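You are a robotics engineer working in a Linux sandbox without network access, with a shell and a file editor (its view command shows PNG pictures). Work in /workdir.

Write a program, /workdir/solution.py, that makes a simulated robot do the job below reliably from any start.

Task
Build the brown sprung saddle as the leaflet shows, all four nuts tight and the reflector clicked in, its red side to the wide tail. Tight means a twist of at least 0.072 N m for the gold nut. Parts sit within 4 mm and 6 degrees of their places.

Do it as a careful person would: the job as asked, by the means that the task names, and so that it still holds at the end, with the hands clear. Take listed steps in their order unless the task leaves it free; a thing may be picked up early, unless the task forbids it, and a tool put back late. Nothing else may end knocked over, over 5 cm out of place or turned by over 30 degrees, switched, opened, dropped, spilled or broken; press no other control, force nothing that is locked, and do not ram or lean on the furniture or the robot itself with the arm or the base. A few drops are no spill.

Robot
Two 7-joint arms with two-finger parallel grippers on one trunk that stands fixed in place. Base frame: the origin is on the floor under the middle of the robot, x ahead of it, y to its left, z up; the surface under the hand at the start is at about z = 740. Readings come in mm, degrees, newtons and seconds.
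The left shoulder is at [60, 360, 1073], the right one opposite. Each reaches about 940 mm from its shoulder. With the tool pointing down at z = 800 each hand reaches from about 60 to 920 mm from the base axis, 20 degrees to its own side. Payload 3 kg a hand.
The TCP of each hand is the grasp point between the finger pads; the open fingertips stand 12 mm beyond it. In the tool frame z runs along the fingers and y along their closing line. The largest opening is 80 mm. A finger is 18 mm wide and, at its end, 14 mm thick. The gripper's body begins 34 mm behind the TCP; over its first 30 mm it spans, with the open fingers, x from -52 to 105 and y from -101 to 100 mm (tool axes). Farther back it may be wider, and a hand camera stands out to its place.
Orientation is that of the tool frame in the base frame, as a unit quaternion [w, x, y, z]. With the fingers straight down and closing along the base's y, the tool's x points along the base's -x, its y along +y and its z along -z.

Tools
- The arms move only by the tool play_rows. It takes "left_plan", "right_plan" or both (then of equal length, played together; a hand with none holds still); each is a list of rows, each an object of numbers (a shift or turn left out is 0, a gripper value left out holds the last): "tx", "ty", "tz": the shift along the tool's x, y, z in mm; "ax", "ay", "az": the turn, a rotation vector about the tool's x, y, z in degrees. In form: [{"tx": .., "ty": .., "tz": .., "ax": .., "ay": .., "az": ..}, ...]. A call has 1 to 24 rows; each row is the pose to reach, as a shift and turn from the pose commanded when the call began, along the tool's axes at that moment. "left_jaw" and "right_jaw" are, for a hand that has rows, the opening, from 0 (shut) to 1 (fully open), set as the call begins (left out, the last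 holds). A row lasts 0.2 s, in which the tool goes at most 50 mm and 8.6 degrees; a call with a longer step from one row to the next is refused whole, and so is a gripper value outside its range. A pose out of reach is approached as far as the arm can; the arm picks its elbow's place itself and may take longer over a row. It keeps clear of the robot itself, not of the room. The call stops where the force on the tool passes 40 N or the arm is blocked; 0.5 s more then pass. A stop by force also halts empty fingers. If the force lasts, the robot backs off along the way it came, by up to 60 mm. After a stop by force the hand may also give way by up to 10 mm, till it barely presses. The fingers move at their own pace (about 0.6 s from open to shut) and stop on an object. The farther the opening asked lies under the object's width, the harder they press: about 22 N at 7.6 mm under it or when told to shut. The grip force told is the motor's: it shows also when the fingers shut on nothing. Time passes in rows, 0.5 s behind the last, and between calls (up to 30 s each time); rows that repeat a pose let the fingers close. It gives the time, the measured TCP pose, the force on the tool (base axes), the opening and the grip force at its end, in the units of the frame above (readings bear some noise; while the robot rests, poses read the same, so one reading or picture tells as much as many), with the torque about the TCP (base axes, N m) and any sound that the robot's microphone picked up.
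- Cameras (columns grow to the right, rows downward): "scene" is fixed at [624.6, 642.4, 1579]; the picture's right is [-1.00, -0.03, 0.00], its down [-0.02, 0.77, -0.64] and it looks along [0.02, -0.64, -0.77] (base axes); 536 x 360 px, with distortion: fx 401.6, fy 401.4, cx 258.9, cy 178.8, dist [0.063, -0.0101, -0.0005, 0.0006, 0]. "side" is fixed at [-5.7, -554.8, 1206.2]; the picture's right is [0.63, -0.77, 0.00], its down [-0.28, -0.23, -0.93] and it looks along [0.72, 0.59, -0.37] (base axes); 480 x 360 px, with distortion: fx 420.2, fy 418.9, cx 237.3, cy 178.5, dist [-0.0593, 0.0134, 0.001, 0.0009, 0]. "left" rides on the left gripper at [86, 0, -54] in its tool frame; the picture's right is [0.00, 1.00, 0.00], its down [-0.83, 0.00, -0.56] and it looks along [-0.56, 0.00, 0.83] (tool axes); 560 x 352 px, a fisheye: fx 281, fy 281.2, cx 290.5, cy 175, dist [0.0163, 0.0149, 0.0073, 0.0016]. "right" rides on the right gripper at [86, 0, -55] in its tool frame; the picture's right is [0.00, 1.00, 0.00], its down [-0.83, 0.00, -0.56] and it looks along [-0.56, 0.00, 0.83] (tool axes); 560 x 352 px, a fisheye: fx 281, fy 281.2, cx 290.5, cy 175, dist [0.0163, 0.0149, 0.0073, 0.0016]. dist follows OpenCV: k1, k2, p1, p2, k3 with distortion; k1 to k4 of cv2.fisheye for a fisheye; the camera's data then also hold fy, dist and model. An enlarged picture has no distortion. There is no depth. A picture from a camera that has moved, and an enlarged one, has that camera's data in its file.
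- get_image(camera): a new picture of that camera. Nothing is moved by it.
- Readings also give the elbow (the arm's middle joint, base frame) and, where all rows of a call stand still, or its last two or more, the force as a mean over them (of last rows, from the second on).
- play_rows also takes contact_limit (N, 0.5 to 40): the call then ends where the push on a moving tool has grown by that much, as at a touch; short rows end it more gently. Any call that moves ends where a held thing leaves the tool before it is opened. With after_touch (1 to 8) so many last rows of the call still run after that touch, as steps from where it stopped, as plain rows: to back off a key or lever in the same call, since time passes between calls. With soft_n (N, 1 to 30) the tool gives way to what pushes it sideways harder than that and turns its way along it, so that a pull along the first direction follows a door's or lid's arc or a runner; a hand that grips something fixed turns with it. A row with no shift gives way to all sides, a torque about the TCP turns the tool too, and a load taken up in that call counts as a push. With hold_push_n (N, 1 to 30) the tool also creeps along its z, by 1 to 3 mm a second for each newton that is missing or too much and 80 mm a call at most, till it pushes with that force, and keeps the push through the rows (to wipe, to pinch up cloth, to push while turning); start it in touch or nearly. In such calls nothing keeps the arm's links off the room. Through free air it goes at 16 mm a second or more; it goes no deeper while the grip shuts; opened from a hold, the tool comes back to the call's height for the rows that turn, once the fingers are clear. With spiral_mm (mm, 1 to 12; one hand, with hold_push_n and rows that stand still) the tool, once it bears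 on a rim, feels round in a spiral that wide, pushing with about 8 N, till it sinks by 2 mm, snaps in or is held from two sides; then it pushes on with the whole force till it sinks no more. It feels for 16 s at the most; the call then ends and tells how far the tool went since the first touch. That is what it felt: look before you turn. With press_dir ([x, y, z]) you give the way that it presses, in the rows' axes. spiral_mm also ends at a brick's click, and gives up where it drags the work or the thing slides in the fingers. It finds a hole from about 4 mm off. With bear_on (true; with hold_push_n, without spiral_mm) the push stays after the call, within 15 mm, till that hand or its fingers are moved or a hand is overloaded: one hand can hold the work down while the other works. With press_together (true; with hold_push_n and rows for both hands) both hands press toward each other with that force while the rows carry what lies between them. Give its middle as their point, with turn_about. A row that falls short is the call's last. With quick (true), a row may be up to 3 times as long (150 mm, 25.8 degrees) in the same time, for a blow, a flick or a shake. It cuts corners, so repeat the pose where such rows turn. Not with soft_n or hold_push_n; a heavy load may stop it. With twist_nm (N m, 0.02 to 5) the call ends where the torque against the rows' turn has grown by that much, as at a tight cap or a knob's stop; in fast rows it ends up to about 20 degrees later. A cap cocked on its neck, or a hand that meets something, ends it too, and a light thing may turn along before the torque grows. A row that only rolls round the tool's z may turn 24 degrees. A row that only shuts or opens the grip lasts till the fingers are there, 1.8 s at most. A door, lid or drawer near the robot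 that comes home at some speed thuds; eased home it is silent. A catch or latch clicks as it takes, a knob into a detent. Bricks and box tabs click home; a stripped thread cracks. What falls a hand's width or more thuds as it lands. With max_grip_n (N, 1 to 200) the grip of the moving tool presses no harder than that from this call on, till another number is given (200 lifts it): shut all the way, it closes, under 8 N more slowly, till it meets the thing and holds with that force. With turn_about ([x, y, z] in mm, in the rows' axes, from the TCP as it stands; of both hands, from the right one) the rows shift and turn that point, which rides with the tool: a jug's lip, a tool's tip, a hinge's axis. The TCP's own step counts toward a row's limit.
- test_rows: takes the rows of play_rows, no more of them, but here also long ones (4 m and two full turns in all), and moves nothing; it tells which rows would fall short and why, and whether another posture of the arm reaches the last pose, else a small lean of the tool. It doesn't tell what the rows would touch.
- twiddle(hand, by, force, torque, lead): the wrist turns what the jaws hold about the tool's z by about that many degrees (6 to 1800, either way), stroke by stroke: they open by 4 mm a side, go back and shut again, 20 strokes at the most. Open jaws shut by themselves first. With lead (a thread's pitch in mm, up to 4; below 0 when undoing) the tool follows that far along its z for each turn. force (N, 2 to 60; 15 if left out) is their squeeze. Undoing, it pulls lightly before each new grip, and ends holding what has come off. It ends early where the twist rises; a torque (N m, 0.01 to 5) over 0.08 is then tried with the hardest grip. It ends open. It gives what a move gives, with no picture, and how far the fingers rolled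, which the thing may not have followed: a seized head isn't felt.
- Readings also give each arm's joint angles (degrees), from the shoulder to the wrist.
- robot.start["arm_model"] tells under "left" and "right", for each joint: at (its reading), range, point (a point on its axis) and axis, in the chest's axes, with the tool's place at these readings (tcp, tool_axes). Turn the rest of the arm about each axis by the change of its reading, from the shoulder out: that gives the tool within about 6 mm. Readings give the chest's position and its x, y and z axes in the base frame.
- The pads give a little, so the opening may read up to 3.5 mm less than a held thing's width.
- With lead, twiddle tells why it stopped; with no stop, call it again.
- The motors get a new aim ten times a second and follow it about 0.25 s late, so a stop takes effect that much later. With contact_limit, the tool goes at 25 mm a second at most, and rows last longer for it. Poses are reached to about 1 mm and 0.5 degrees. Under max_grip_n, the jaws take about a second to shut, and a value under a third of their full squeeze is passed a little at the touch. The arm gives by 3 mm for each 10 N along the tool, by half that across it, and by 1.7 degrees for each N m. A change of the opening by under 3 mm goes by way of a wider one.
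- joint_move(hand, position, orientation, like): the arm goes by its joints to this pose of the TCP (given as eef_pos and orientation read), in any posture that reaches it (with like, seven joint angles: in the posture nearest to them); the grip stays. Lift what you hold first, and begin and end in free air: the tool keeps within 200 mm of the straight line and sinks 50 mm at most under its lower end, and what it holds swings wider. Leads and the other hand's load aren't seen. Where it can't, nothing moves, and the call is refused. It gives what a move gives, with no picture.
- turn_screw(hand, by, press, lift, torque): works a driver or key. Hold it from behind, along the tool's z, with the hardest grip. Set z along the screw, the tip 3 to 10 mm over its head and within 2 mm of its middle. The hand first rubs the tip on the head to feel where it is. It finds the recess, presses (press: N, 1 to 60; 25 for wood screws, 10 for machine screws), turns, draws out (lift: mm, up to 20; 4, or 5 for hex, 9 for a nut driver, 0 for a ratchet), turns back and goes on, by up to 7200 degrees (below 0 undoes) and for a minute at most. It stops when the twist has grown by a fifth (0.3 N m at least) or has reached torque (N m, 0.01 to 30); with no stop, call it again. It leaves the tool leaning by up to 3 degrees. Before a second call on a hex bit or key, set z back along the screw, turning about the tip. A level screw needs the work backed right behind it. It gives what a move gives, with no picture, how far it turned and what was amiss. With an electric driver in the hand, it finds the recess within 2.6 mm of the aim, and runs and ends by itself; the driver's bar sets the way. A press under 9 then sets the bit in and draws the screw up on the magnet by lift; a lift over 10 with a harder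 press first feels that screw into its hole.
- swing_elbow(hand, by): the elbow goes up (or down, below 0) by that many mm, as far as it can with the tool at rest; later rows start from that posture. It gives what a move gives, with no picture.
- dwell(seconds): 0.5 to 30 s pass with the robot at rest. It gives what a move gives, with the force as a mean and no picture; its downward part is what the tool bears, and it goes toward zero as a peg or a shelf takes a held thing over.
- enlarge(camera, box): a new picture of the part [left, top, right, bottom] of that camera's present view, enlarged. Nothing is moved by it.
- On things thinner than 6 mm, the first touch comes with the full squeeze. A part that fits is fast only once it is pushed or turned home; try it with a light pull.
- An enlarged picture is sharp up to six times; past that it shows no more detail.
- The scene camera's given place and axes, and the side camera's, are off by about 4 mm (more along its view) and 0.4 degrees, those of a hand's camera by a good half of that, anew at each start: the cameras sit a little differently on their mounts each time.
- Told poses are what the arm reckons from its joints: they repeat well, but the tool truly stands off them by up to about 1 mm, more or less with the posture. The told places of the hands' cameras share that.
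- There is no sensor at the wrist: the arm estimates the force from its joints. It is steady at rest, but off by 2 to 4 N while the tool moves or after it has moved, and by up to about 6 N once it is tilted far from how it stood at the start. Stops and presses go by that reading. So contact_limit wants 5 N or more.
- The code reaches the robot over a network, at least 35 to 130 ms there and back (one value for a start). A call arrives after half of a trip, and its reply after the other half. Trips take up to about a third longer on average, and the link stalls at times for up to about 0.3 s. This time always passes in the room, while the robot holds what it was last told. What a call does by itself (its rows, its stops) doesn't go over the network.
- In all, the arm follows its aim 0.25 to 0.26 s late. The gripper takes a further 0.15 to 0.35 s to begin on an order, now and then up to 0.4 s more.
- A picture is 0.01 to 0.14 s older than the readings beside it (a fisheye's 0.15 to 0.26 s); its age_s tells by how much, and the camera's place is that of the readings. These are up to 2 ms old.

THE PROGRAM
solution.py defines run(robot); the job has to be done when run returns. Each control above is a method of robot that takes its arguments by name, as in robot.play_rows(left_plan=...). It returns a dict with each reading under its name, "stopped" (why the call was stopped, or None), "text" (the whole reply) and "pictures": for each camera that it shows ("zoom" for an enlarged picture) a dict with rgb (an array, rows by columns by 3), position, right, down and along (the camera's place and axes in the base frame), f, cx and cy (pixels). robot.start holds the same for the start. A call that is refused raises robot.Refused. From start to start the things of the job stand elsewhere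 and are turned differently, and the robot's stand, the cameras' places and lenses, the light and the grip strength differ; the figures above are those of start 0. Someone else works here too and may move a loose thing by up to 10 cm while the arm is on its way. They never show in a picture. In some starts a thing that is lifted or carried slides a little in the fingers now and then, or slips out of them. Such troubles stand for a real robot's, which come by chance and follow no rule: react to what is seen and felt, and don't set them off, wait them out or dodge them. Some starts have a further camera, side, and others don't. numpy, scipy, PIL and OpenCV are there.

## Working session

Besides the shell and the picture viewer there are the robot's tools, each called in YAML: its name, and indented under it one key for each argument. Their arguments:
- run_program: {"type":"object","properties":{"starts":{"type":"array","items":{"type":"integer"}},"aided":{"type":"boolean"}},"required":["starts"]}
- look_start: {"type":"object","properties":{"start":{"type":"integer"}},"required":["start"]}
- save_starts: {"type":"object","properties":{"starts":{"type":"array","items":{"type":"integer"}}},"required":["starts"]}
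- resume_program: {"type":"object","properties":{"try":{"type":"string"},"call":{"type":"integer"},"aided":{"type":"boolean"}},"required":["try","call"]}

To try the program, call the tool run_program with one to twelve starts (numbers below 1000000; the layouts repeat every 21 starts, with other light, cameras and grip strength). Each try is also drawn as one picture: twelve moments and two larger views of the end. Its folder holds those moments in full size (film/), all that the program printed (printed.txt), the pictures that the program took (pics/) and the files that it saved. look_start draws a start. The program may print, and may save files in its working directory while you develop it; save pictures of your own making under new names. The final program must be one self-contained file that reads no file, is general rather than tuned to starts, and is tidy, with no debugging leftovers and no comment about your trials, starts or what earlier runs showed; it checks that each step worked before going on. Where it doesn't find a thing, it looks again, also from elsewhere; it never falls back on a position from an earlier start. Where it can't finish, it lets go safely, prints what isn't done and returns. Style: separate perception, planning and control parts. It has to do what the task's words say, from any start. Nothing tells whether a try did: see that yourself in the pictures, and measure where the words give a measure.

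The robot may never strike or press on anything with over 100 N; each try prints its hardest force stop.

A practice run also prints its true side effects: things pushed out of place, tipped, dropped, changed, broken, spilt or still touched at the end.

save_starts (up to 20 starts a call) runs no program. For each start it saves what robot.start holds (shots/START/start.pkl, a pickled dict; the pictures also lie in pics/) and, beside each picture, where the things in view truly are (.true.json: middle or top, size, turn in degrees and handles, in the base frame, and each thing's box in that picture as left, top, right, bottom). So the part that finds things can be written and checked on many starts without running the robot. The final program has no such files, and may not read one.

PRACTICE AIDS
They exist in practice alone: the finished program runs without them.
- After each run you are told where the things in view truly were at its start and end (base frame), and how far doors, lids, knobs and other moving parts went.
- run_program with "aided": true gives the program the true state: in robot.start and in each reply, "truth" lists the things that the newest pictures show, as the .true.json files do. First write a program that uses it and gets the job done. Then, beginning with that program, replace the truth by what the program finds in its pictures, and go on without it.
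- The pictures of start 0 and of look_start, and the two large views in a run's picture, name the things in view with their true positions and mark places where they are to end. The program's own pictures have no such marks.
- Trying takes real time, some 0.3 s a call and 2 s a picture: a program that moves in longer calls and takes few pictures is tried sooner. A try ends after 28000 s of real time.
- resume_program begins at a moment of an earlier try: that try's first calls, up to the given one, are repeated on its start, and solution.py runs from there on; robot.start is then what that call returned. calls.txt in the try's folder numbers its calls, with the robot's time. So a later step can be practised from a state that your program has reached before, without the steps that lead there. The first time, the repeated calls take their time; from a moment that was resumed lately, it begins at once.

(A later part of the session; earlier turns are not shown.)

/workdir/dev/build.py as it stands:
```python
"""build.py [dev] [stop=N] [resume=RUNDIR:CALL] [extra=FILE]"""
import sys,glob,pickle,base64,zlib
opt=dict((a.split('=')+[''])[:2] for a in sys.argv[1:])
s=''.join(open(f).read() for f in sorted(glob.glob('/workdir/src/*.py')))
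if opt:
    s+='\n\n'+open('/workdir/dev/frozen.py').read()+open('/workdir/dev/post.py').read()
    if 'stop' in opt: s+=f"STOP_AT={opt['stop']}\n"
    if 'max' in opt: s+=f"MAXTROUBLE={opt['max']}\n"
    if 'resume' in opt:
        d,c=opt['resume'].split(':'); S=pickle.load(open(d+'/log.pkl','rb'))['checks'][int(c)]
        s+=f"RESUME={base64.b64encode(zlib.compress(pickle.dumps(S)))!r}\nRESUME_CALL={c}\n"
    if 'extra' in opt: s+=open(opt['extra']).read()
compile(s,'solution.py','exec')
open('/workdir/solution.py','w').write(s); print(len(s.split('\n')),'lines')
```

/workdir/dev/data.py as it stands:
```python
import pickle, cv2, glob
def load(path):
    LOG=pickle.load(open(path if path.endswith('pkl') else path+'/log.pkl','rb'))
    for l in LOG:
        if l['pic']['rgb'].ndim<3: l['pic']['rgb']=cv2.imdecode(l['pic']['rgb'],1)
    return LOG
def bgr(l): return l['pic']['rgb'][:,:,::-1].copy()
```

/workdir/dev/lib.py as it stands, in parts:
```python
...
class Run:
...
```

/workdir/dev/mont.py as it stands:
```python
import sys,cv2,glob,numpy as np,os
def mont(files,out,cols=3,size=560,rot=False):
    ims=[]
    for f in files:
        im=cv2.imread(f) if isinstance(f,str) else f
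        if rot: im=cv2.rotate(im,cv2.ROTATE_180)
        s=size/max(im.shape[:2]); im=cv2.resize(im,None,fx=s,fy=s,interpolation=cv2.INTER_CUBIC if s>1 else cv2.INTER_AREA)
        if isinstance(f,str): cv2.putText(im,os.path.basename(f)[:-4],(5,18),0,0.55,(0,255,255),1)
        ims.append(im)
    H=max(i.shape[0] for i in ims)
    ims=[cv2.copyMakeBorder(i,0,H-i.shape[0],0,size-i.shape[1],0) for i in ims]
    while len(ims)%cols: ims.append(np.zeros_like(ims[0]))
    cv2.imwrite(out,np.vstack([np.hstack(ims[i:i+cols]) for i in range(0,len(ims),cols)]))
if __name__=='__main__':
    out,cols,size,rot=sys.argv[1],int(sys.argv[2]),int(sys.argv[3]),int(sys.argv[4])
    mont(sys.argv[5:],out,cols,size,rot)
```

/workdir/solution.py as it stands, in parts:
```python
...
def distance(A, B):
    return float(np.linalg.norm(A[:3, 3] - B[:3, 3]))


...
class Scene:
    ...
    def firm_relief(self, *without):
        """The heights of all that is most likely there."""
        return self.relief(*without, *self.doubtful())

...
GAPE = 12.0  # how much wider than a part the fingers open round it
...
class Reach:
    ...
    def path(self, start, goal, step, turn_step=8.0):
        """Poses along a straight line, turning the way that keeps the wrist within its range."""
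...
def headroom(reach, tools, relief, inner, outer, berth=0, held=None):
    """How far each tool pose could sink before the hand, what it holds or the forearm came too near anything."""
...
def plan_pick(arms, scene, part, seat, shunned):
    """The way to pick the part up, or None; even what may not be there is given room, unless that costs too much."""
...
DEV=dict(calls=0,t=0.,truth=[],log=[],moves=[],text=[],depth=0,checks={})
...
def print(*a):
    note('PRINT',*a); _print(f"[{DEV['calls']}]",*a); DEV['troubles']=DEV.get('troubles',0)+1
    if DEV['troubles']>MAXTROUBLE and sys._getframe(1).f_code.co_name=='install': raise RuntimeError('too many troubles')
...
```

```bash
cd /workdir && python3 - <<'E'
import sys; sys.path.insert(0,'/workdir/dev')
from lib import *
for name,k in (('032_start83',255),('028_start50',108)):
    R=Run(name); e=R[k]; a=list(e['args']); a[2]=min((q for q in a[1].loose if q.kind is a[2].kind),key=lambda q:distance(q.at,a[2].at))
    for p in (e['out'],plan_pick(*a)):
        rel=a[1].firm_relief(a[2])
        print(name,round(p.cost,1),p.tool[:3,2],headroom(p.arm.reach,p.tool,rel,p.width+2,p.width+GAPE,-2).round(1),
              None if p.spare is None else (p.spare[:3,3],(p.spare@p.grip)[:3,2],headroom(p.arm.reach,p.spare@p.grip,rel,p.width+2,p.width+GAPE,-2).round(1)))
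E
python3 dev/build.py && awk 'length>132' solution.py; python3 -c "import solution" && tail -25 solution.py && grep -c "DEV\|pickle\|open(" solution.py; cp solution.py final_candidate.py
```

```text
032_start83 14.1 [ 0.26  0.   -0.97] [18.6] (array([ 790.  , -397.  ,  772.37]), array([-0.  , -0.79, -0.62]), array([-50.9]))
032_start83 14.1 [ 0.26  0.   -0.97] [18.6] (array([ 594.  , -399.  ,  772.37]), array([ 0.39, -0.68, -0.62]), array([13.1]))
028_start50 8.2 [ 0.19 -0.11 -0.98] [-19.] None
028_start50 8.3 [-0.02  0.02 -1.  ] [3.5] None
2127 lines
            return 0.0, False
        got = arm.screw(axis, 24, 3, PITCH, twist_nm=FIRM_TWIST)
        nut.at = nut.at @ screwed(got)
        return got, "torque" in arm.stop or arm.width > width + 0.5

    def finish(self):
        """Lets go of whatever is still held, and takes both hands clear."""
        for step in [self.recover] * (self.scene is not None) + [functools.partial(self.park, arm) for arm in self.arms]:
            try:
                step()
            except (Trouble, self.robot.Refused) as trouble:
                print(f"clearing the hands: {trouble}")


def run(robot):
    builder = Builder(robot)
    steps = [(kind, seat) for kind in KINDS for seat in kind.seats]
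    try:
        builder.find_work()
        while steps and builder.install(*steps[0]):
            steps.pop(0)
    except (Trouble, robot.Refused) as trouble:
        print(trouble)
    builder.finish()
    print("Not done: " + ", ".join(kind.name for kind, _ in steps) if steps else "The saddle is built.")
0
```

run_program:
  starts: [67,68,69,76,77,79,81,85,92,104]

```text
start 67: the program ran to its end; ended at 1776 s after 941 calls; force stops 0; side effects: none; picture: runs/033_start67/film.png
truly, at the start (base frame, mm): wide coil spring middle [541.0, 59.0, 775.0], turned 101.0 degrees; large spring cap middle [569.0, 142.0, 758.0], turned -89.0 degrees; wide coil spring middle [574.0, 256.0, 775.0], turned -138.0 degrees; large spring cap middle [649.0, 121.0, 758.0], turned -73.0 degrees; slim coil spring middle [783.0, -407.0, 775.0], turned 178.0 degrees; small spring cap middle [505.0, -46.0, 746.0], turned 104.0 degrees; slim coil spring middle [632.0, -444.0, 775.0], turned 105.0 degrees; small spring cap middle [547.0, -325.0, 758.0], turned 141.0 degrees; rail frame middle [765.0, 145.0, 770.0], turned -90.0 degrees; gold nut middle [700.0, -290.0, 768.0], turned -90.0 degrees; gold nut middle [700.0, -345.0, 768.0], turned -73.0 degrees; gold nut middle [752.0, -290.0, 768.0], turned -56.0 degrees; gold nut middle [752.0, -345.0, 768.0], turned -39.0 degrees; tail reflector middle [867.0, -399.0, 760.0], turned -9.0 degrees; brown saddle middle [690.0, -100.0, 825.0], turned -90.0 degrees
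truly, at the end (base frame, mm): wide coil spring middle [632.0, -43.0, 853.0], turned 104.0 degrees; large spring cap middle [633.0, -43.0, 877.0], turned -92.0 degrees; wide coil spring middle [628.0, -152.0, 853.0], turned -140.0 degrees; large spring cap middle [628.0, -152.0, 877.0], turned -75.0 degrees; slim coil spring middle [749.0, -69.0, 853.0], turned 178.0 degrees; small spring cap middle [749.0, -69.0, 877.0], turned 102.0 degrees; slim coil spring middle [748.0, -135.0, 853.0], turned 74.0 degrees; small spring cap middle [747.0, -134.0, 877.0], turned 140.0 degrees; rail frame middle [688.0, -100.0, 892.0], turned -92.0 degrees; gold nut middle [633.0, -43.0, 893.0], turned -81.0 degrees; gold nut middle [750.0, -69.0, 893.0], turned -104.0 degrees; gold nut middle [747.0, -135.0, 893.0], turned -22.0 degrees; gold nut middle [629.0, -153.0, 893.0], turned -27.0 degrees; tail reflector middle [583.0, -96.0, 850.0], turned -92.0 degrees
The saddle is built.

start 68: the program ran to its end; ended at 1558 s after 781 calls; force stops 0; side effects: none; picture: runs/033_start68/film.png
truly, at the start (base frame, mm): wide coil spring middle [522.0, 407.0, 775.0], turned 151.0 degrees; large spring cap middle [410.0, 386.0, 758.0], turned -55.0 degrees; wide coil spring middle [480.0, 209.0, 775.0], turned -21.0 degrees; large spring cap middle [500.0, 310.0, 764.0], turned -90.0 degrees; slim coil spring middle [493.0, -292.0, 775.0], turned 36.0 degrees; small spring cap middle [358.0, 95.0, 746.0], turned -160.0 degrees; slim coil spring middle [490.0, -100.0, 775.0], turned 163.0 degrees; small spring cap middle [618.0, -254.0, 758.0], turned 105.0 degrees; rail frame middle [615.0, 295.0, 770.0], turned -90.0 degrees; gold nut middle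 [550.0, -140.0, 768.0], turned -90.0 degrees; gold nut middle [550.0, -195.0, 768.0], turned -73.0 degrees; gold nut middle [602.0, -140.0, 768.0], turned -56.0 degrees; gold nut middle [602.0, -195.0, 768.0], turned -39.0 degrees; tail reflector middle [410.0, -130.0, 772.0], turned 15.0 degrees; brown saddle middle [540.0, 50.0, 825.0], turned -90.0 degrees; saddle work board middle [540.0, 50.0, 777.0], turned -90.0 degrees
truly, at the end (base frame, mm): wide coil spring middle [481.0, 106.0, 853.0], turned 150.0 degrees; large spring cap middle [477.0, -3.0, 877.0], turned -67.0 degrees; wide coil spring middle [477.0, -3.0, 853.0], turned -28.0 degrees; large spring cap middle [482.0, 106.0, 877.0], turned -93.0 degrees; slim coil spring middle [598.0, 80.0, 853.0], turned 29.0 degrees; small spring cap middle [596.0, 14.0, 877.0], turned -174.0 degrees; slim coil spring middle [595.0, 14.0, 853.0], turned 156.0 degrees; small spring cap middle [599.0, 80.0, 877.0], turned 105.0 degrees; rail frame middle [536.0, 49.0, 892.0], turned -92.0 degrees; gold nut middle [482.0, 107.0, 893.0], turned -66.0 degrees; gold nut middle [599.0, 80.0, 893.0], turned -113.0 degrees; gold nut middle [596.0, 14.0, 893.0], turned -50.0 degrees; gold nut middle [477.0, -3.0, 893.0], turned -7.0 degrees; tail reflector middle [432.0, 54.0, 850.0], turned -92.0 degrees
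The saddle is built.

start 69: the program ran to its end; ended at 2001 s after 934 calls; force stops 0; side effects: none; picture: runs/033_start69/film.png
truly, at the start (base frame, mm): wide coil spring middle [548.0, 205.0, 775.0], turned -62.0 degrees; large spring cap middle [550.0, 135.0, 764.0], turned -90.0 degrees; wide coil spring middle [473.0, 296.0, 775.0], turned 8.0 degrees; large spring cap middle [413.0, 197.0, 749.0], turned 145.0 degrees; slim coil spring middle [407.0, -239.0, 763.0], turned 104.0 degrees; small spring cap middle [406.0, -130.0, 746.0], turned 33.0 degrees; slim coil spring middle [434.0, -378.0, 775.0], turned 9.0 degrees; small spring cap middle [561.0, -387.0, 758.0], turned 69.0 degrees; rail frame middle [665.0, 195.0, 770.0], turned -90.0 degrees; gold nut middle [600.0, -240.0, 768.0], turned -90.0 degrees; gold nut middle [600.0, -295.0, 768.0], turned -73.0 degrees; gold nut middle [652.0, -240.0, 768.0], turned -56.0 degrees; gold nut middle [652.0, -295.0, 768.0], turned -39.0 degrees; tail reflector middle [469.0, -197.0, 772.0], turned 4.0 degrees; brown saddle middle [590.0, -50.0, 825.0], turned -90.0 degrees; saddle work board middle [590.0, -50.0, 777.0], turned -90.0 degrees
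truly, at the end (base frame, mm): wide coil spring middle [532.0, 7.0, 853.0], turned -63.0 degrees; large spring cap middle [528.0, -102.0, 877.0], turned -92.0 degrees; wide coil spring middle [528.0, -102.0, 853.0], turned 6.0 degrees; large spring cap middle [533.0, 8.0, 877.0], turned 143.0 degrees; slim coil spring middle [646.0, -85.0, 853.0], turned 104.0 degrees; small spring cap middle [649.0, -20.0, 877.0], turned 32.0 degrees; slim coil spring middle [649.0, -19.0, 853.0], turned 9.0 degrees; small spring cap middle [646.0, -86.0, 877.0], turned 66.0 degrees; rail frame middle [588.0, -50.0, 892.0], turned -92.0 degrees; gold nut middle [533.0, 7.0, 893.0], turned -72.0 degrees; gold nut middle [647.0, -86.0, 893.0], turned -28.0 degrees; gold nut middle [650.0, -20.0, 893.0], turned -32.0 degrees; gold nut middle [528.0, -102.0, 893.0], turned -75.0 degrees; tail reflector middle [483.0, -45.0, 850.0], turned -92.0 degrees
The saddle is built.

start 76: the program ran to its end; ended at 1563 s after 784 calls; force stops 0; side effects: none; picture: runs/033_start76/film.png
truly, at the start (base frame, mm): wide coil spring middle [535.0, 212.0, 775.0], turned -146.0 degrees; large spring cap middle [600.0, 235.0, 764.0], turned -90.0 degrees; wide coil spring middle [499.0, 349.0, 775.0], turned -146.0 degrees; large spring cap middle [576.0, 296.0, 758.0], turned -170.0 degrees; slim coil spring middle [664.0, -283.0, 775.0], turned -136.0 degrees; small spring cap middle [452.0, -216.0, 746.0], turned 103.0 degrees; slim coil spring middle [460.0, 85.0, 763.0], turned 130.0 degrees; small spring cap middle [591.0, -288.0, 758.0], turned -74.0 degrees; rail frame middle [715.0, 295.0, 770.0], turned -90.0 degrees; gold nut middle [650.0, -140.0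, 768.0], turned -90.0 degrees; gold nut middle [650.0, -195.0, 768.0], turned -73.0 degrees; gold nut middle [702.0, -140.0, 768.0], turned -56.0 degrees; gold nut middle [702.0, -195.0, 768.0], turned -39.0 degrees; tail reflector middle [487.0, -111.0, 772.0], turned 63.0 degrees; brown saddle middle [640.0, 50.0, 825.0], turned -90.0 degrees; saddle work board middle [640.0, 50.0, 777.0], turned -90.0 degrees
truly, at the end (base frame, mm): wide coil spring middle [580.0, -3.0, 853.0], turned -155.0 degrees; large spring cap middle [580.0, -4.0, 877.0], turned -92.0 degrees; wide coil spring middle [583.0, 106.0, 853.0], turned -149.0 degrees; large spring cap middle [584.0, 106.0, 877.0], turned -174.0 degrees; slim coil spring middle [700.0, 81.0, 853.0], turned -140.0 degrees; small spring cap middle [700.0, 80.0, 877.0], turned 99.0 degrees; slim coil spring middle [699.0, 14.0, 853.0], turned 177.0 degrees; small spring cap middle [699.0, 14.0, 877.0], turned -76.0 degrees; rail frame middle [639.0, 49.0, 892.0], turned -92.0 degrees; gold nut middle [584.0, 106.0, 893.0], turned -66.0 degrees; gold nut middle [701.0, 80.0, 893.0], turned -61.0 degrees; gold nut middle [699.0, 14.0, 893.0], turned -59.0 degrees; gold nut middle [580.0, -4.0, 893.0], turned -67.0 degrees; tail reflector middle [534.0, 53.0, 850.0], turned -92.0 degrees
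wide spring: it is not to be seen where it was
The saddle is built.

start 77: the program ran to its end; ended at 1685 s after 860 calls; force stops 0; side effects: none; picture: runs/033_start77/film.png
truly, at the start (base frame, mm): wide coil spring middle [564.0, 274.0, 775.0], turned 38.0 degrees; large spring cap middle [650.0, 235.0, 764.0], turned -90.0 degrees; wide coil spring middle [564.0, 345.0, 775.0], turned 6.0 degrees; large spring cap middle [651.0, 341.0, 758.0], turned 151.0 degrees; slim coil spring middle [655.0, -268.0, 775.0], turned 163.0 degrees; small spring cap middle [740.0, -268.0, 758.0], turned -136.0 degrees; slim coil spring middle [576.0, -130.0, 775.0], turned 68.0 degrees; small spring cap middle [522.0, -286.0, 753.0], turned -127.0 degrees; rail frame middle [765.0, 295.0, 770.0], turned -90.0 degrees; gold nut middle [700.0, -140.0, 768.0], turned -90.0 degrees; gold nut middle [700.0, -195.0, 768.0], turned -73.0 degrees; gold nut middle [752.0, -140.0, 768.0], turned -56.0 degrees; gold nut middle [752.0, -195.0, 768.0], turned -39.0 degrees; tail reflector middle [832.0, -241.0, 772.0], turned -42.0 degrees; brown saddle middle [690.0, 50.0, 825.0], turned -90.0 degrees; saddle work board middle [690.0, 50.0, 777.0], turned -90.0 degrees
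truly, at the end (base frame, mm): wide coil spring middle [634.0, 110.0, 853.0], turned 37.0 degrees; large spring cap middle [631.0, 1.0, 877.0], turned -91.0 degrees; wide coil spring middle [630.0, 1.0, 853.0], turned 2.0 degrees; large spring cap middle [634.0, 110.0, 877.0], turned 150.0 degrees; slim coil spring middle [749.0, 19.0, 853.0], turned 133.0 degrees; small spring cap middle [752.0, 84.0, 877.0], turned -128.0 degrees; slim coil spring middle [752.0, 83.0, 853.0], turned 68.0 degrees; small spring cap middle [749.0, 19.0, 877.0], turned -137.0 degrees; rail frame middle [690.0, 53.0, 892.0], turned -92.0 degrees; gold nut middle [749.0, 18.0, 893.0], turned 165.0 degrees; gold nut middle [635.0, 110.0, 893.0], turned -44.0 degrees; gold nut middle [752.0, 84.0, 893.0], turned -118.0 degrees; gold nut middle [631.0, 0.0, 893.0], turned -28.0 degrees; tail reflector middle [585.0, 57.0, 850.0], turned -92.0 degrees
The saddle is built.

start 79: the program ran to its end; ended at 1774 s after 918 calls; force stops 0; side effects: none; picture: runs/033_start79/film.png
truly, at the start (base frame, mm): wide coil spring middle [469.0, 129.0, 775.0], turned 92.0 degrees; large spring cap middle [485.0, 57.0, 758.0], turned -99.0 degrees; wide coil spring middle [353.0, 166.0, 768.0], turned 174.0 degrees; large spring cap middle [429.0, 251.0, 758.0], turned -145.0 degrees; slim coil spring middle [643.0, -399.0, 775.0], turned 173.0 degrees; small spring cap middle [404.0, -325.0, 758.0], turned -35.0 degrees; slim coil spring middle [548.0, -420.0, 775.0], turned -31.0 degrees; small spring cap middle [425.0, -446.0, 758.0], turned 133.0 degrees; rail frame middle [615.0, 145.0, 770.0], turned -90.0 degrees; gold nut middle [550.0, -290.0, 768.0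], turned -90.0 degrees; gold nut middle [550.0, -345.0, 768.0], turned -73.0 degrees; gold nut middle [602.0, -290.0, 768.0], turned -56.0 degrees; gold nut middle [602.0, -345.0, 768.0], turned -39.0 degrees; tail reflector middle [720.0, -340.0, 760.0], turned 120.0 degrees; brown saddle middle [540.0, -100.0, 825.0], turned -90.0 degrees; saddle work board middle [540.0, -100.0, 777.0], turned -90.0 degrees
truly, at the end (base frame, mm): wide coil spring middle [480.0, -151.0, 853.0], turned 94.0 degrees; large spring cap middle [481.0, -151.0, 877.0], turned -102.0 degrees; wide coil spring middle [486.0, -43.0, 853.0], turned 171.0 degrees; large spring cap middle [485.0, -42.0, 877.0], turned -145.0 degrees; slim coil spring middle [601.0, -70.0, 853.0], turned 172.0 degrees; small spring cap middle [602.0, -69.0, 877.0], turned -37.0 degrees; slim coil spring middle [599.0, -135.0, 853.0], turned -54.0 degrees; small spring cap middle [599.0, -135.0, 877.0], turned 131.0 degrees; rail frame middle [541.0, -100.0, 892.0], turned -93.0 degrees; gold nut middle [486.0, -42.0, 893.0], turned -77.0 degrees; gold nut middle [603.0, -70.0, 893.0], turned -94.0 degrees; gold nut middle [599.0, -136.0, 893.0], turned 56.0 degrees; gold nut middle [480.0, -152.0, 893.0], turned -108.0 degrees; tail reflector middle [435.0, -95.0, 850.0], turned -92.0 degrees
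slim spring: it is not to be seen where it was
slim spring: it has slipped out of the fingers
slim spring: it has slipped out of the fingers
rail frame: it has slipped out of the fingers
nut: it has slipped out of the fingers
The saddle is built.

start 81: the program ran to its end; ended at 1539 s after 772 calls; force stops 0; side effects: none; picture: runs/033_start81/film.png
truly, at the start (base frame, mm): wide coil spring middle [459.0, 234.0, 775.0], turned -107.0 degrees; large spring cap middle [550.0, 235.0, 764.0], turned -90.0 degrees; wide coil spring middle [485.0, 381.0, 775.0], turned -73.0 degrees; large spring cap middle [406.0, 377.0, 746.0], turned -60.0 degrees; slim coil spring middle [460.0, -104.0, 775.0], turned -156.0 degrees; small spring cap middle [701.0, -107.0, 758.0], turned -74.0 degrees; slim coil spring middle [478.0, -284.0, 775.0], turned -163.0 degrees; small spring cap middle [643.0, -285.0, 758.0], turned -161.0 degrees; rail frame middle [665.0, 295.0, 770.0], turned -90.0 degrees; gold nut middle [600.0, -140.0, 768.0], turned -90.0 degrees; gold nut middle [600.0, -195.0, 768.0], turned -73.0 degrees; gold nut middle [652.0, -140.0, 768.0], turned -56.0 degrees; gold nut middle [652.0, -195.0, 768.0], turned -39.0 degrees; tail reflector middle [414.0, -91.0, 760.0], turned -97.0 degrees; brown saddle middle [590.0, 50.0, 825.0], turned -90.0 degrees; saddle work board middle [590.0, 50.0, 777.0], turned -90.0 degrees
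truly, at the end (base frame, mm): wide coil spring middle [534.0, 106.0, 853.0], turned -111.0 degrees; large spring cap middle [534.0, 106.0, 877.0], turned -92.0 degrees; wide coil spring middle [530.0, -3.0, 853.0], turned -76.0 degrees; large spring cap middle [531.0, -4.0, 877.0], turned -62.0 degrees; slim coil spring middle [649.0, 15.0, 853.0], turned -154.0 degrees; small spring cap middle [651.0, 80.0, 877.0], turned -75.0 degrees; slim coil spring middle [651.0, 80.0, 853.0], turned -165.0 degrees; small spring cap middle [649.0, 15.0, 877.0], turned -160.0 degrees; rail frame middle [590.0, 49.0, 892.0], turned -92.0 degrees; gold nut middle [651.0, 80.0, 893.0], turned -97.0 degrees; gold nut middle [649.0, 14.0, 893.0], turned -133.0 degrees; gold nut middle [534.0, 106.0, 893.0], turned -39.0 degrees; gold nut middle [531.0, -4.0, 893.0], turned 16.0 degrees; tail reflector middle [485.0, 52.0, 850.0], turned -92.0 degrees
The saddle is built.

start 85: the program ran to its end; ended at 1863 s after 880 calls; force stops 0; side effects: none; picture: runs/033_start85/film.png
truly, at the start (base frame, mm): wide coil spring middle [501.0, 110.0, 775.0], turned -124.0 degrees; large spring cap middle [600.0, 85.0, 764.0], turned -90.0 degrees; wide coil spring middle [528.0, 240.0, 775.0], turned -173.0 degrees; large spring cap middle [586.0, 246.0, 758.0], turned -178.0 degrees; slim coil spring middle [577.0, -413.0, 775.0], turned 37.0 degrees; small spring cap middle [473.0, -392.0, 753.0], turned 57.0 degrees; slim coil spring middle [652.0, -445.0, 775.0], turned -134.0 degrees; small spring cap middle [717.0, -437.0, 758.0], turned 111.0 degrees; rail frame middle [715.0, 145.0, 770.0], turned -90.0 degrees; gold nut middle [650.0, -290.0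, 768.0], turned -90.0 degrees; gold nut middle [650.0, -345.0, 768.0], turned -73.0 degrees; gold nut middle [702.0, -290.0, 768.0], turned -56.0 degrees; gold nut middle [702.0, -345.0, 768.0], turned -39.0 degrees; tail reflector middle [843.0, -394.0, 745.0], turned -103.0 degrees; brown saddle middle [640.0, -100.0, 825.0], turned -90.0 degrees; saddle work board middle [640.0, -100.0, 777.0], turned -90.0 degrees
truly, at the end (base frame, mm): wide coil spring middle [581.0, -155.0, 853.0], turned -128.0 degrees; large spring cap middle [582.0, -45.0, 877.0], turned -92.0 degrees; wide coil spring middle [582.0, -45.0, 853.0], turned -177.0 degrees; large spring cap middle [581.0, -154.0, 877.0], turned 177.0 degrees; slim coil spring middle [698.0, -135.0, 853.0], turned 63.0 degrees; small spring cap middle [698.0, -135.0, 877.0], turned 37.0 degrees; slim coil spring middle [700.0, -70.0, 853.0], turned -138.0 degrees; small spring cap middle [700.0, -70.0, 877.0], turned 109.0 degrees; rail frame middle [639.0, -101.0, 892.0], turned -91.0 degrees; gold nut middle [699.0, -135.0, 893.0], turned -167.0 degrees; gold nut middle [583.0, -45.0, 893.0], turned -43.0 degrees; gold nut middle [700.0, -69.0, 893.0], turned -57.0 degrees; gold nut middle [580.0, -155.0, 893.0], turned -31.0 degrees; tail reflector middle [534.0, -99.0, 850.0], turned -90.0 degrees
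large cap: it is not to be seen where it was
small cap: the fingers met something on their way down
small cap: the fingers met something on their way down
small cap: it found no way there; nothing moved
The saddle is built.

start 92: the program ran to its end; ended at 1792 s after 845 calls; force stops 1, the hardest at 40 N; side effects: none; picture: runs/033_start92/film.png
truly, at the start (base frame, mm): wide coil spring middle [457.0, 18.0, 763.0], turned 73.0 degrees; large spring cap middle [600.0, 85.0, 764.0], turned -90.0 degrees; wide coil spring middle [554.0, 163.0, 775.0], turned -176.0 degrees; large spring cap middle [497.0, 228.0, 758.0], turned -88.0 degrees; slim coil spring middle [462.0, -322.0, 763.0], turned -121.0 degrees; small spring cap middle [812.0, -122.0, 749.0], turned -11.0 degrees; slim coil spring middle [729.0, -439.0, 775.0], turned 75.0 degrees; small spring cap middle [636.0, -412.0, 758.0], turned 169.0 degrees; rail frame middle [715.0, 145.0, 770.0], turned -90.0 degrees; gold nut middle [650.0, -290.0, 768.0], turned -90.0 degrees; gold nut middle [650.0, -345.0, 768.0], turned -73.0 degrees; gold nut middle [702.0, -290.0, 768.0], turned -56.0 degrees; gold nut middle [702.0, -345.0, 768.0], turned -39.0 degrees; tail reflector middle [793.0, -315.0, 772.0], turned -94.0 degrees; brown saddle middle [640.0, -100.0, 825.0], turned -90.0 degrees; saddle work board middle [640.0, -100.0, 777.0], turned -90.0 degrees
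truly, at the end (base frame, mm): wide coil spring middle [583.0, -155.0, 853.0], turned 75.0 degrees; large spring cap middle [583.0, -46.0, 877.0], turned -90.0 degrees; wide coil spring middle [583.0, -46.0, 853.0], turned -180.0 degrees; large spring cap middle [582.0, -155.0, 877.0], turned -87.0 degrees; slim coil spring middle [700.0, -135.0, 853.0], turned -94.0 degrees; small spring cap middle [700.0, -135.0, 877.0], turned -82.0 degrees; slim coil spring middle [700.0, -69.0, 853.0], turned 73.0 degrees; small spring cap middle [700.0, -69.0, 877.0], turned 169.0 degrees; rail frame middle [640.0, -101.0, 892.0], turned -90.0 degrees; gold nut middle [701.0, -69.0, 893.0], turned -142.0 degrees; gold nut middle [583.0, -46.0, 893.0], turned -35.0 degrees; gold nut middle [582.0, -156.0, 893.0], turned -70.0 degrees; gold nut middle [700.0, -135.0, 893.0], turned -78.0 degrees; tail reflector middle [535.0, -100.0, 850.0], turned -91.0 degrees
The saddle is built.

start 104: the program ran to its end; ended at 1686 s after 820 calls; force stops 0; side effects: none; picture: runs/033_start104/film.png
truly, at the start (base frame, mm): wide coil spring middle [609.0, 90.0, 775.0], turned -70.0 degrees; large spring cap middle [512.0, 100.0, 749.0], turned -3.0 degrees; wide coil spring middle [563.0, 197.0, 775.0], turned -171.0 degrees; large spring cap middle [650.0, 160.0, 764.0], turned -90.0 degrees; slim coil spring middle [509.0, -252.0, 763.0], turned 161.0 degrees; small spring cap middle [518.0, -342.0, 749.0], turned -137.0 degrees; slim coil spring middle [622.0, -424.0, 775.0], turned 82.0 degrees; small spring cap middle [782.0, -416.0, 758.0], turned 90.0 degrees; rail frame middle [765.0, 145.0, 770.0], turned -90.0 degrees; gold nut middle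 [700.0, -290.0, 768.0], turned -90.0 degrees; gold nut middle [700.0, -345.0, 768.0], turned -73.0 degrees; gold nut middle [752.0, -290.0, 768.0], turned -56.0 degrees; gold nut middle [752.0, -345.0, 768.0], turned -39.0 degrees; tail reflector middle [872.0, -364.0, 763.0], turned 1.0 degrees; brown saddle middle [690.0, -100.0, 825.0], turned -90.0 degrees; saddle work board middle [690.0, -100.0, 777.0], turned -90.0 degrees
truly, at the end (base frame, mm): wide coil spring middle [626.0, -154.0, 853.0], turned -77.0 degrees; large spring cap middle [630.0, -44.0, 877.0], turned -1.0 degrees; wide coil spring middle [630.0, -44.0, 853.0], turned -168.0 degrees; large spring cap middle [626.0, -154.0, 877.0], turned -92.0 degrees; slim coil spring middle [745.0, -135.0, 853.0], turned 159.0 degrees; small spring cap middle [747.0, -70.0, 877.0], turned -146.0 degrees; slim coil spring middle [747.0, -70.0, 853.0], turned 84.0 degrees; small spring cap middle [745.0, -135.0, 877.0], turned 93.0 degrees; rail frame middle [686.0, -101.0, 892.0], turned -92.0 degrees; gold nut middle [748.0, -70.0, 893.0], turned 166.0 degrees; gold nut middle [745.0, -136.0, 893.0], turned -30.0 degrees; gold nut middle [627.0, -153.0, 893.0], turned -60.0 degrees; gold nut middle [631.0, -44.0, 893.0], turned 1.0 degrees; tail reflector middle [581.0, -97.0, 850.0], turned -92.0 degrees
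small cap: it is not to be seen where it was
The saddle is built.
```

```bash
cd /workdir && cmp solution.py runs/033_start67/solution.py && cmp solution.py final_candidate.py && echo "same as the tested file"; grep -c "DEV\|pickle\|open(" solution.py; for d in runs/033_*; do echo "$(basename $d): $(tr '\n' ';' < $d/printed.txt)"; done; grep -il "leant\|blocked" runs/033_*/*.txt; python3 - <<'E'
import glob,cv2,numpy as np
ims=[]
for d in sorted(glob.glob('/workdir/runs/033_*')):
    im=cv2.imread(d+'/film.png'); im=cv2.resize(im[600:],None,fx=0.62,fy=0.62,interpolation=cv2.INTER_AREA)
    cv2.putText(im,d.split('start')[1],(8,26),0,0.9,(0,0,255),2); ims.append(im)
h=min(i.shape[0] for i in ims); w=min(i.shape[1] for i in ims); ims=[i[:h,:w] for i in ims]
cv2.imwrite('/tmp/ends.png',np.vstack([np.hstack(ims[k:k+2]) for k in range(0,10,2)]))
E
```

```text
same as the tested file
0
033_start104: small cap: it is not to be seen where it was;The saddle is built.;
033_start67: The saddle is built.;
033_start68: The saddle is built.;
033_start69: The saddle is built.;
033_start76: wide spring: it is not to be seen where it was;The saddle is built.;
033_start77: The saddle is built.;
033_start79: slim spring: it is not to be seen where it was;slim spring: it has slipped out of the fingers;slim spring: it has slipped out of the fingers;rail frame: it has slipped out of the fingers;nut: it has slipped out of the fingers;The saddle is built.;
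033_start81: The saddle is built.;
033_start85: large cap: it is not to be seen where it was;small cap: the fingers met something on their way down;small cap: the fingers met something on their way down;small cap: it found no way there; nothing moved;The saddle is built.;
033_start92: The saddle is built.;
```

View /tmp/ends.png

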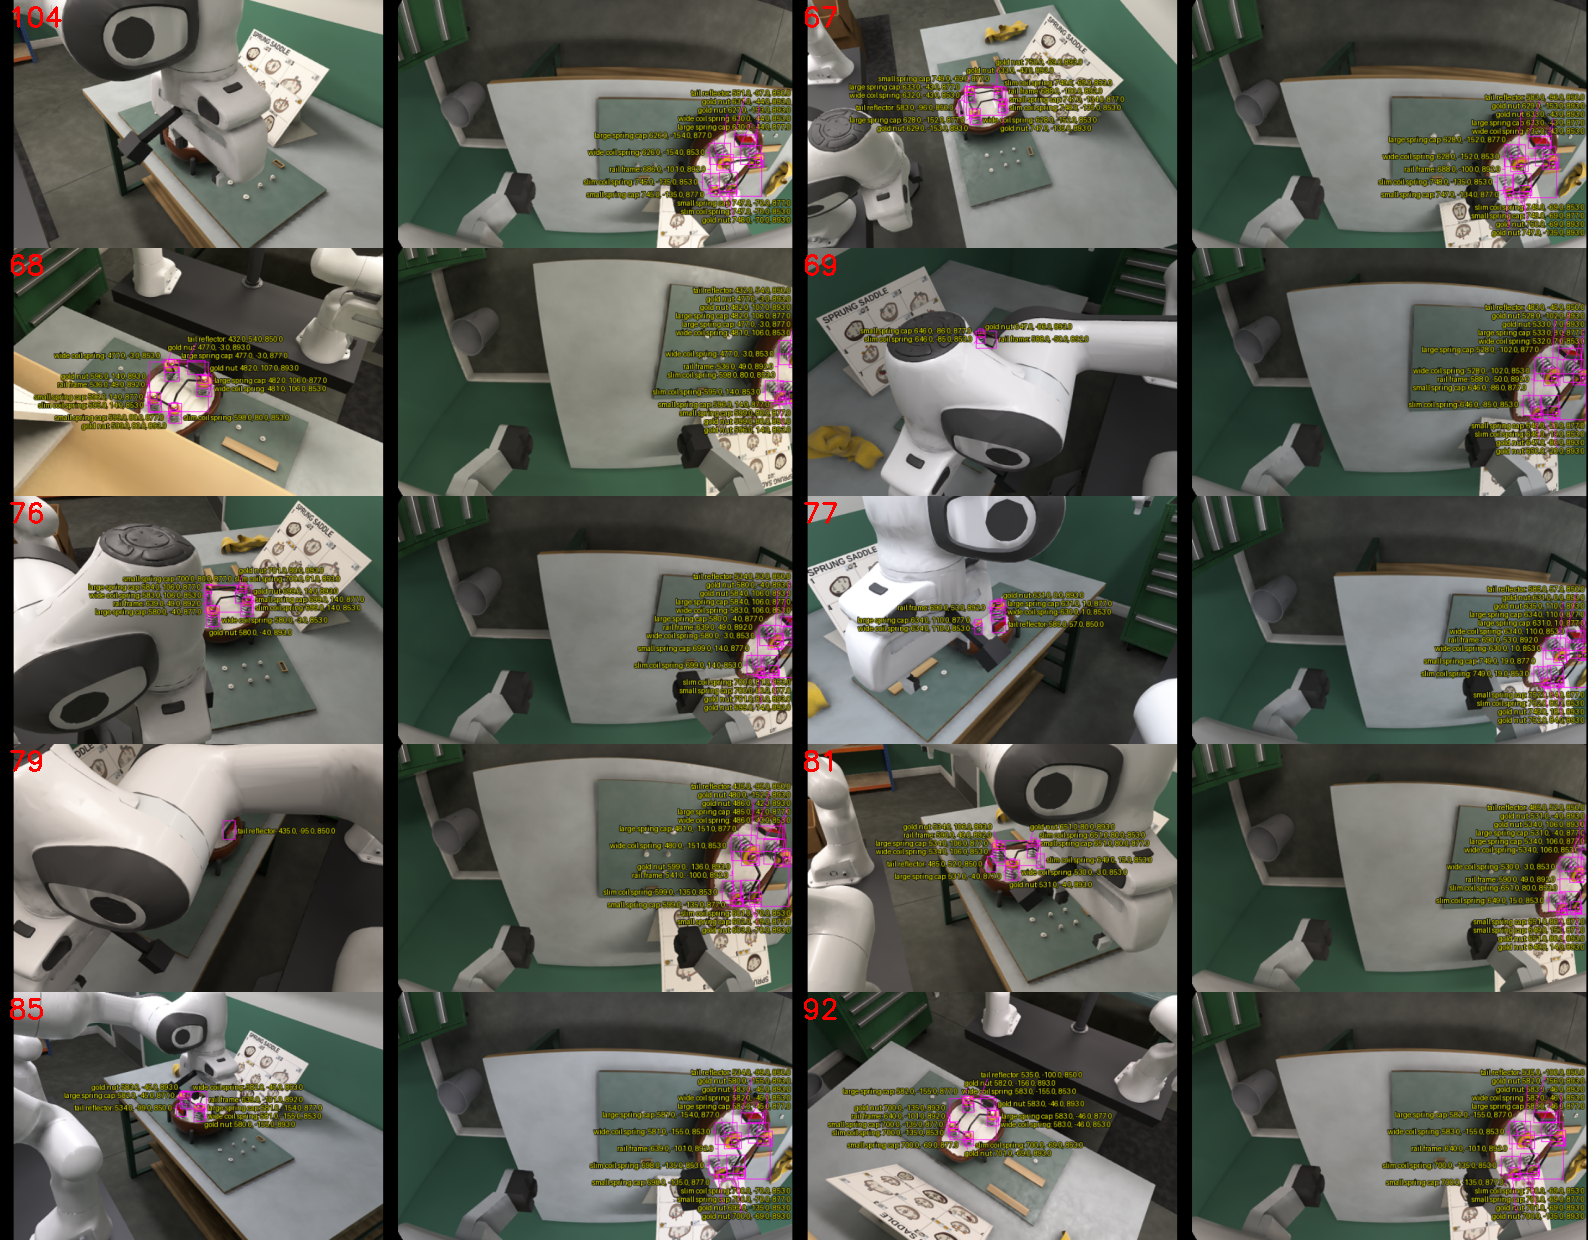

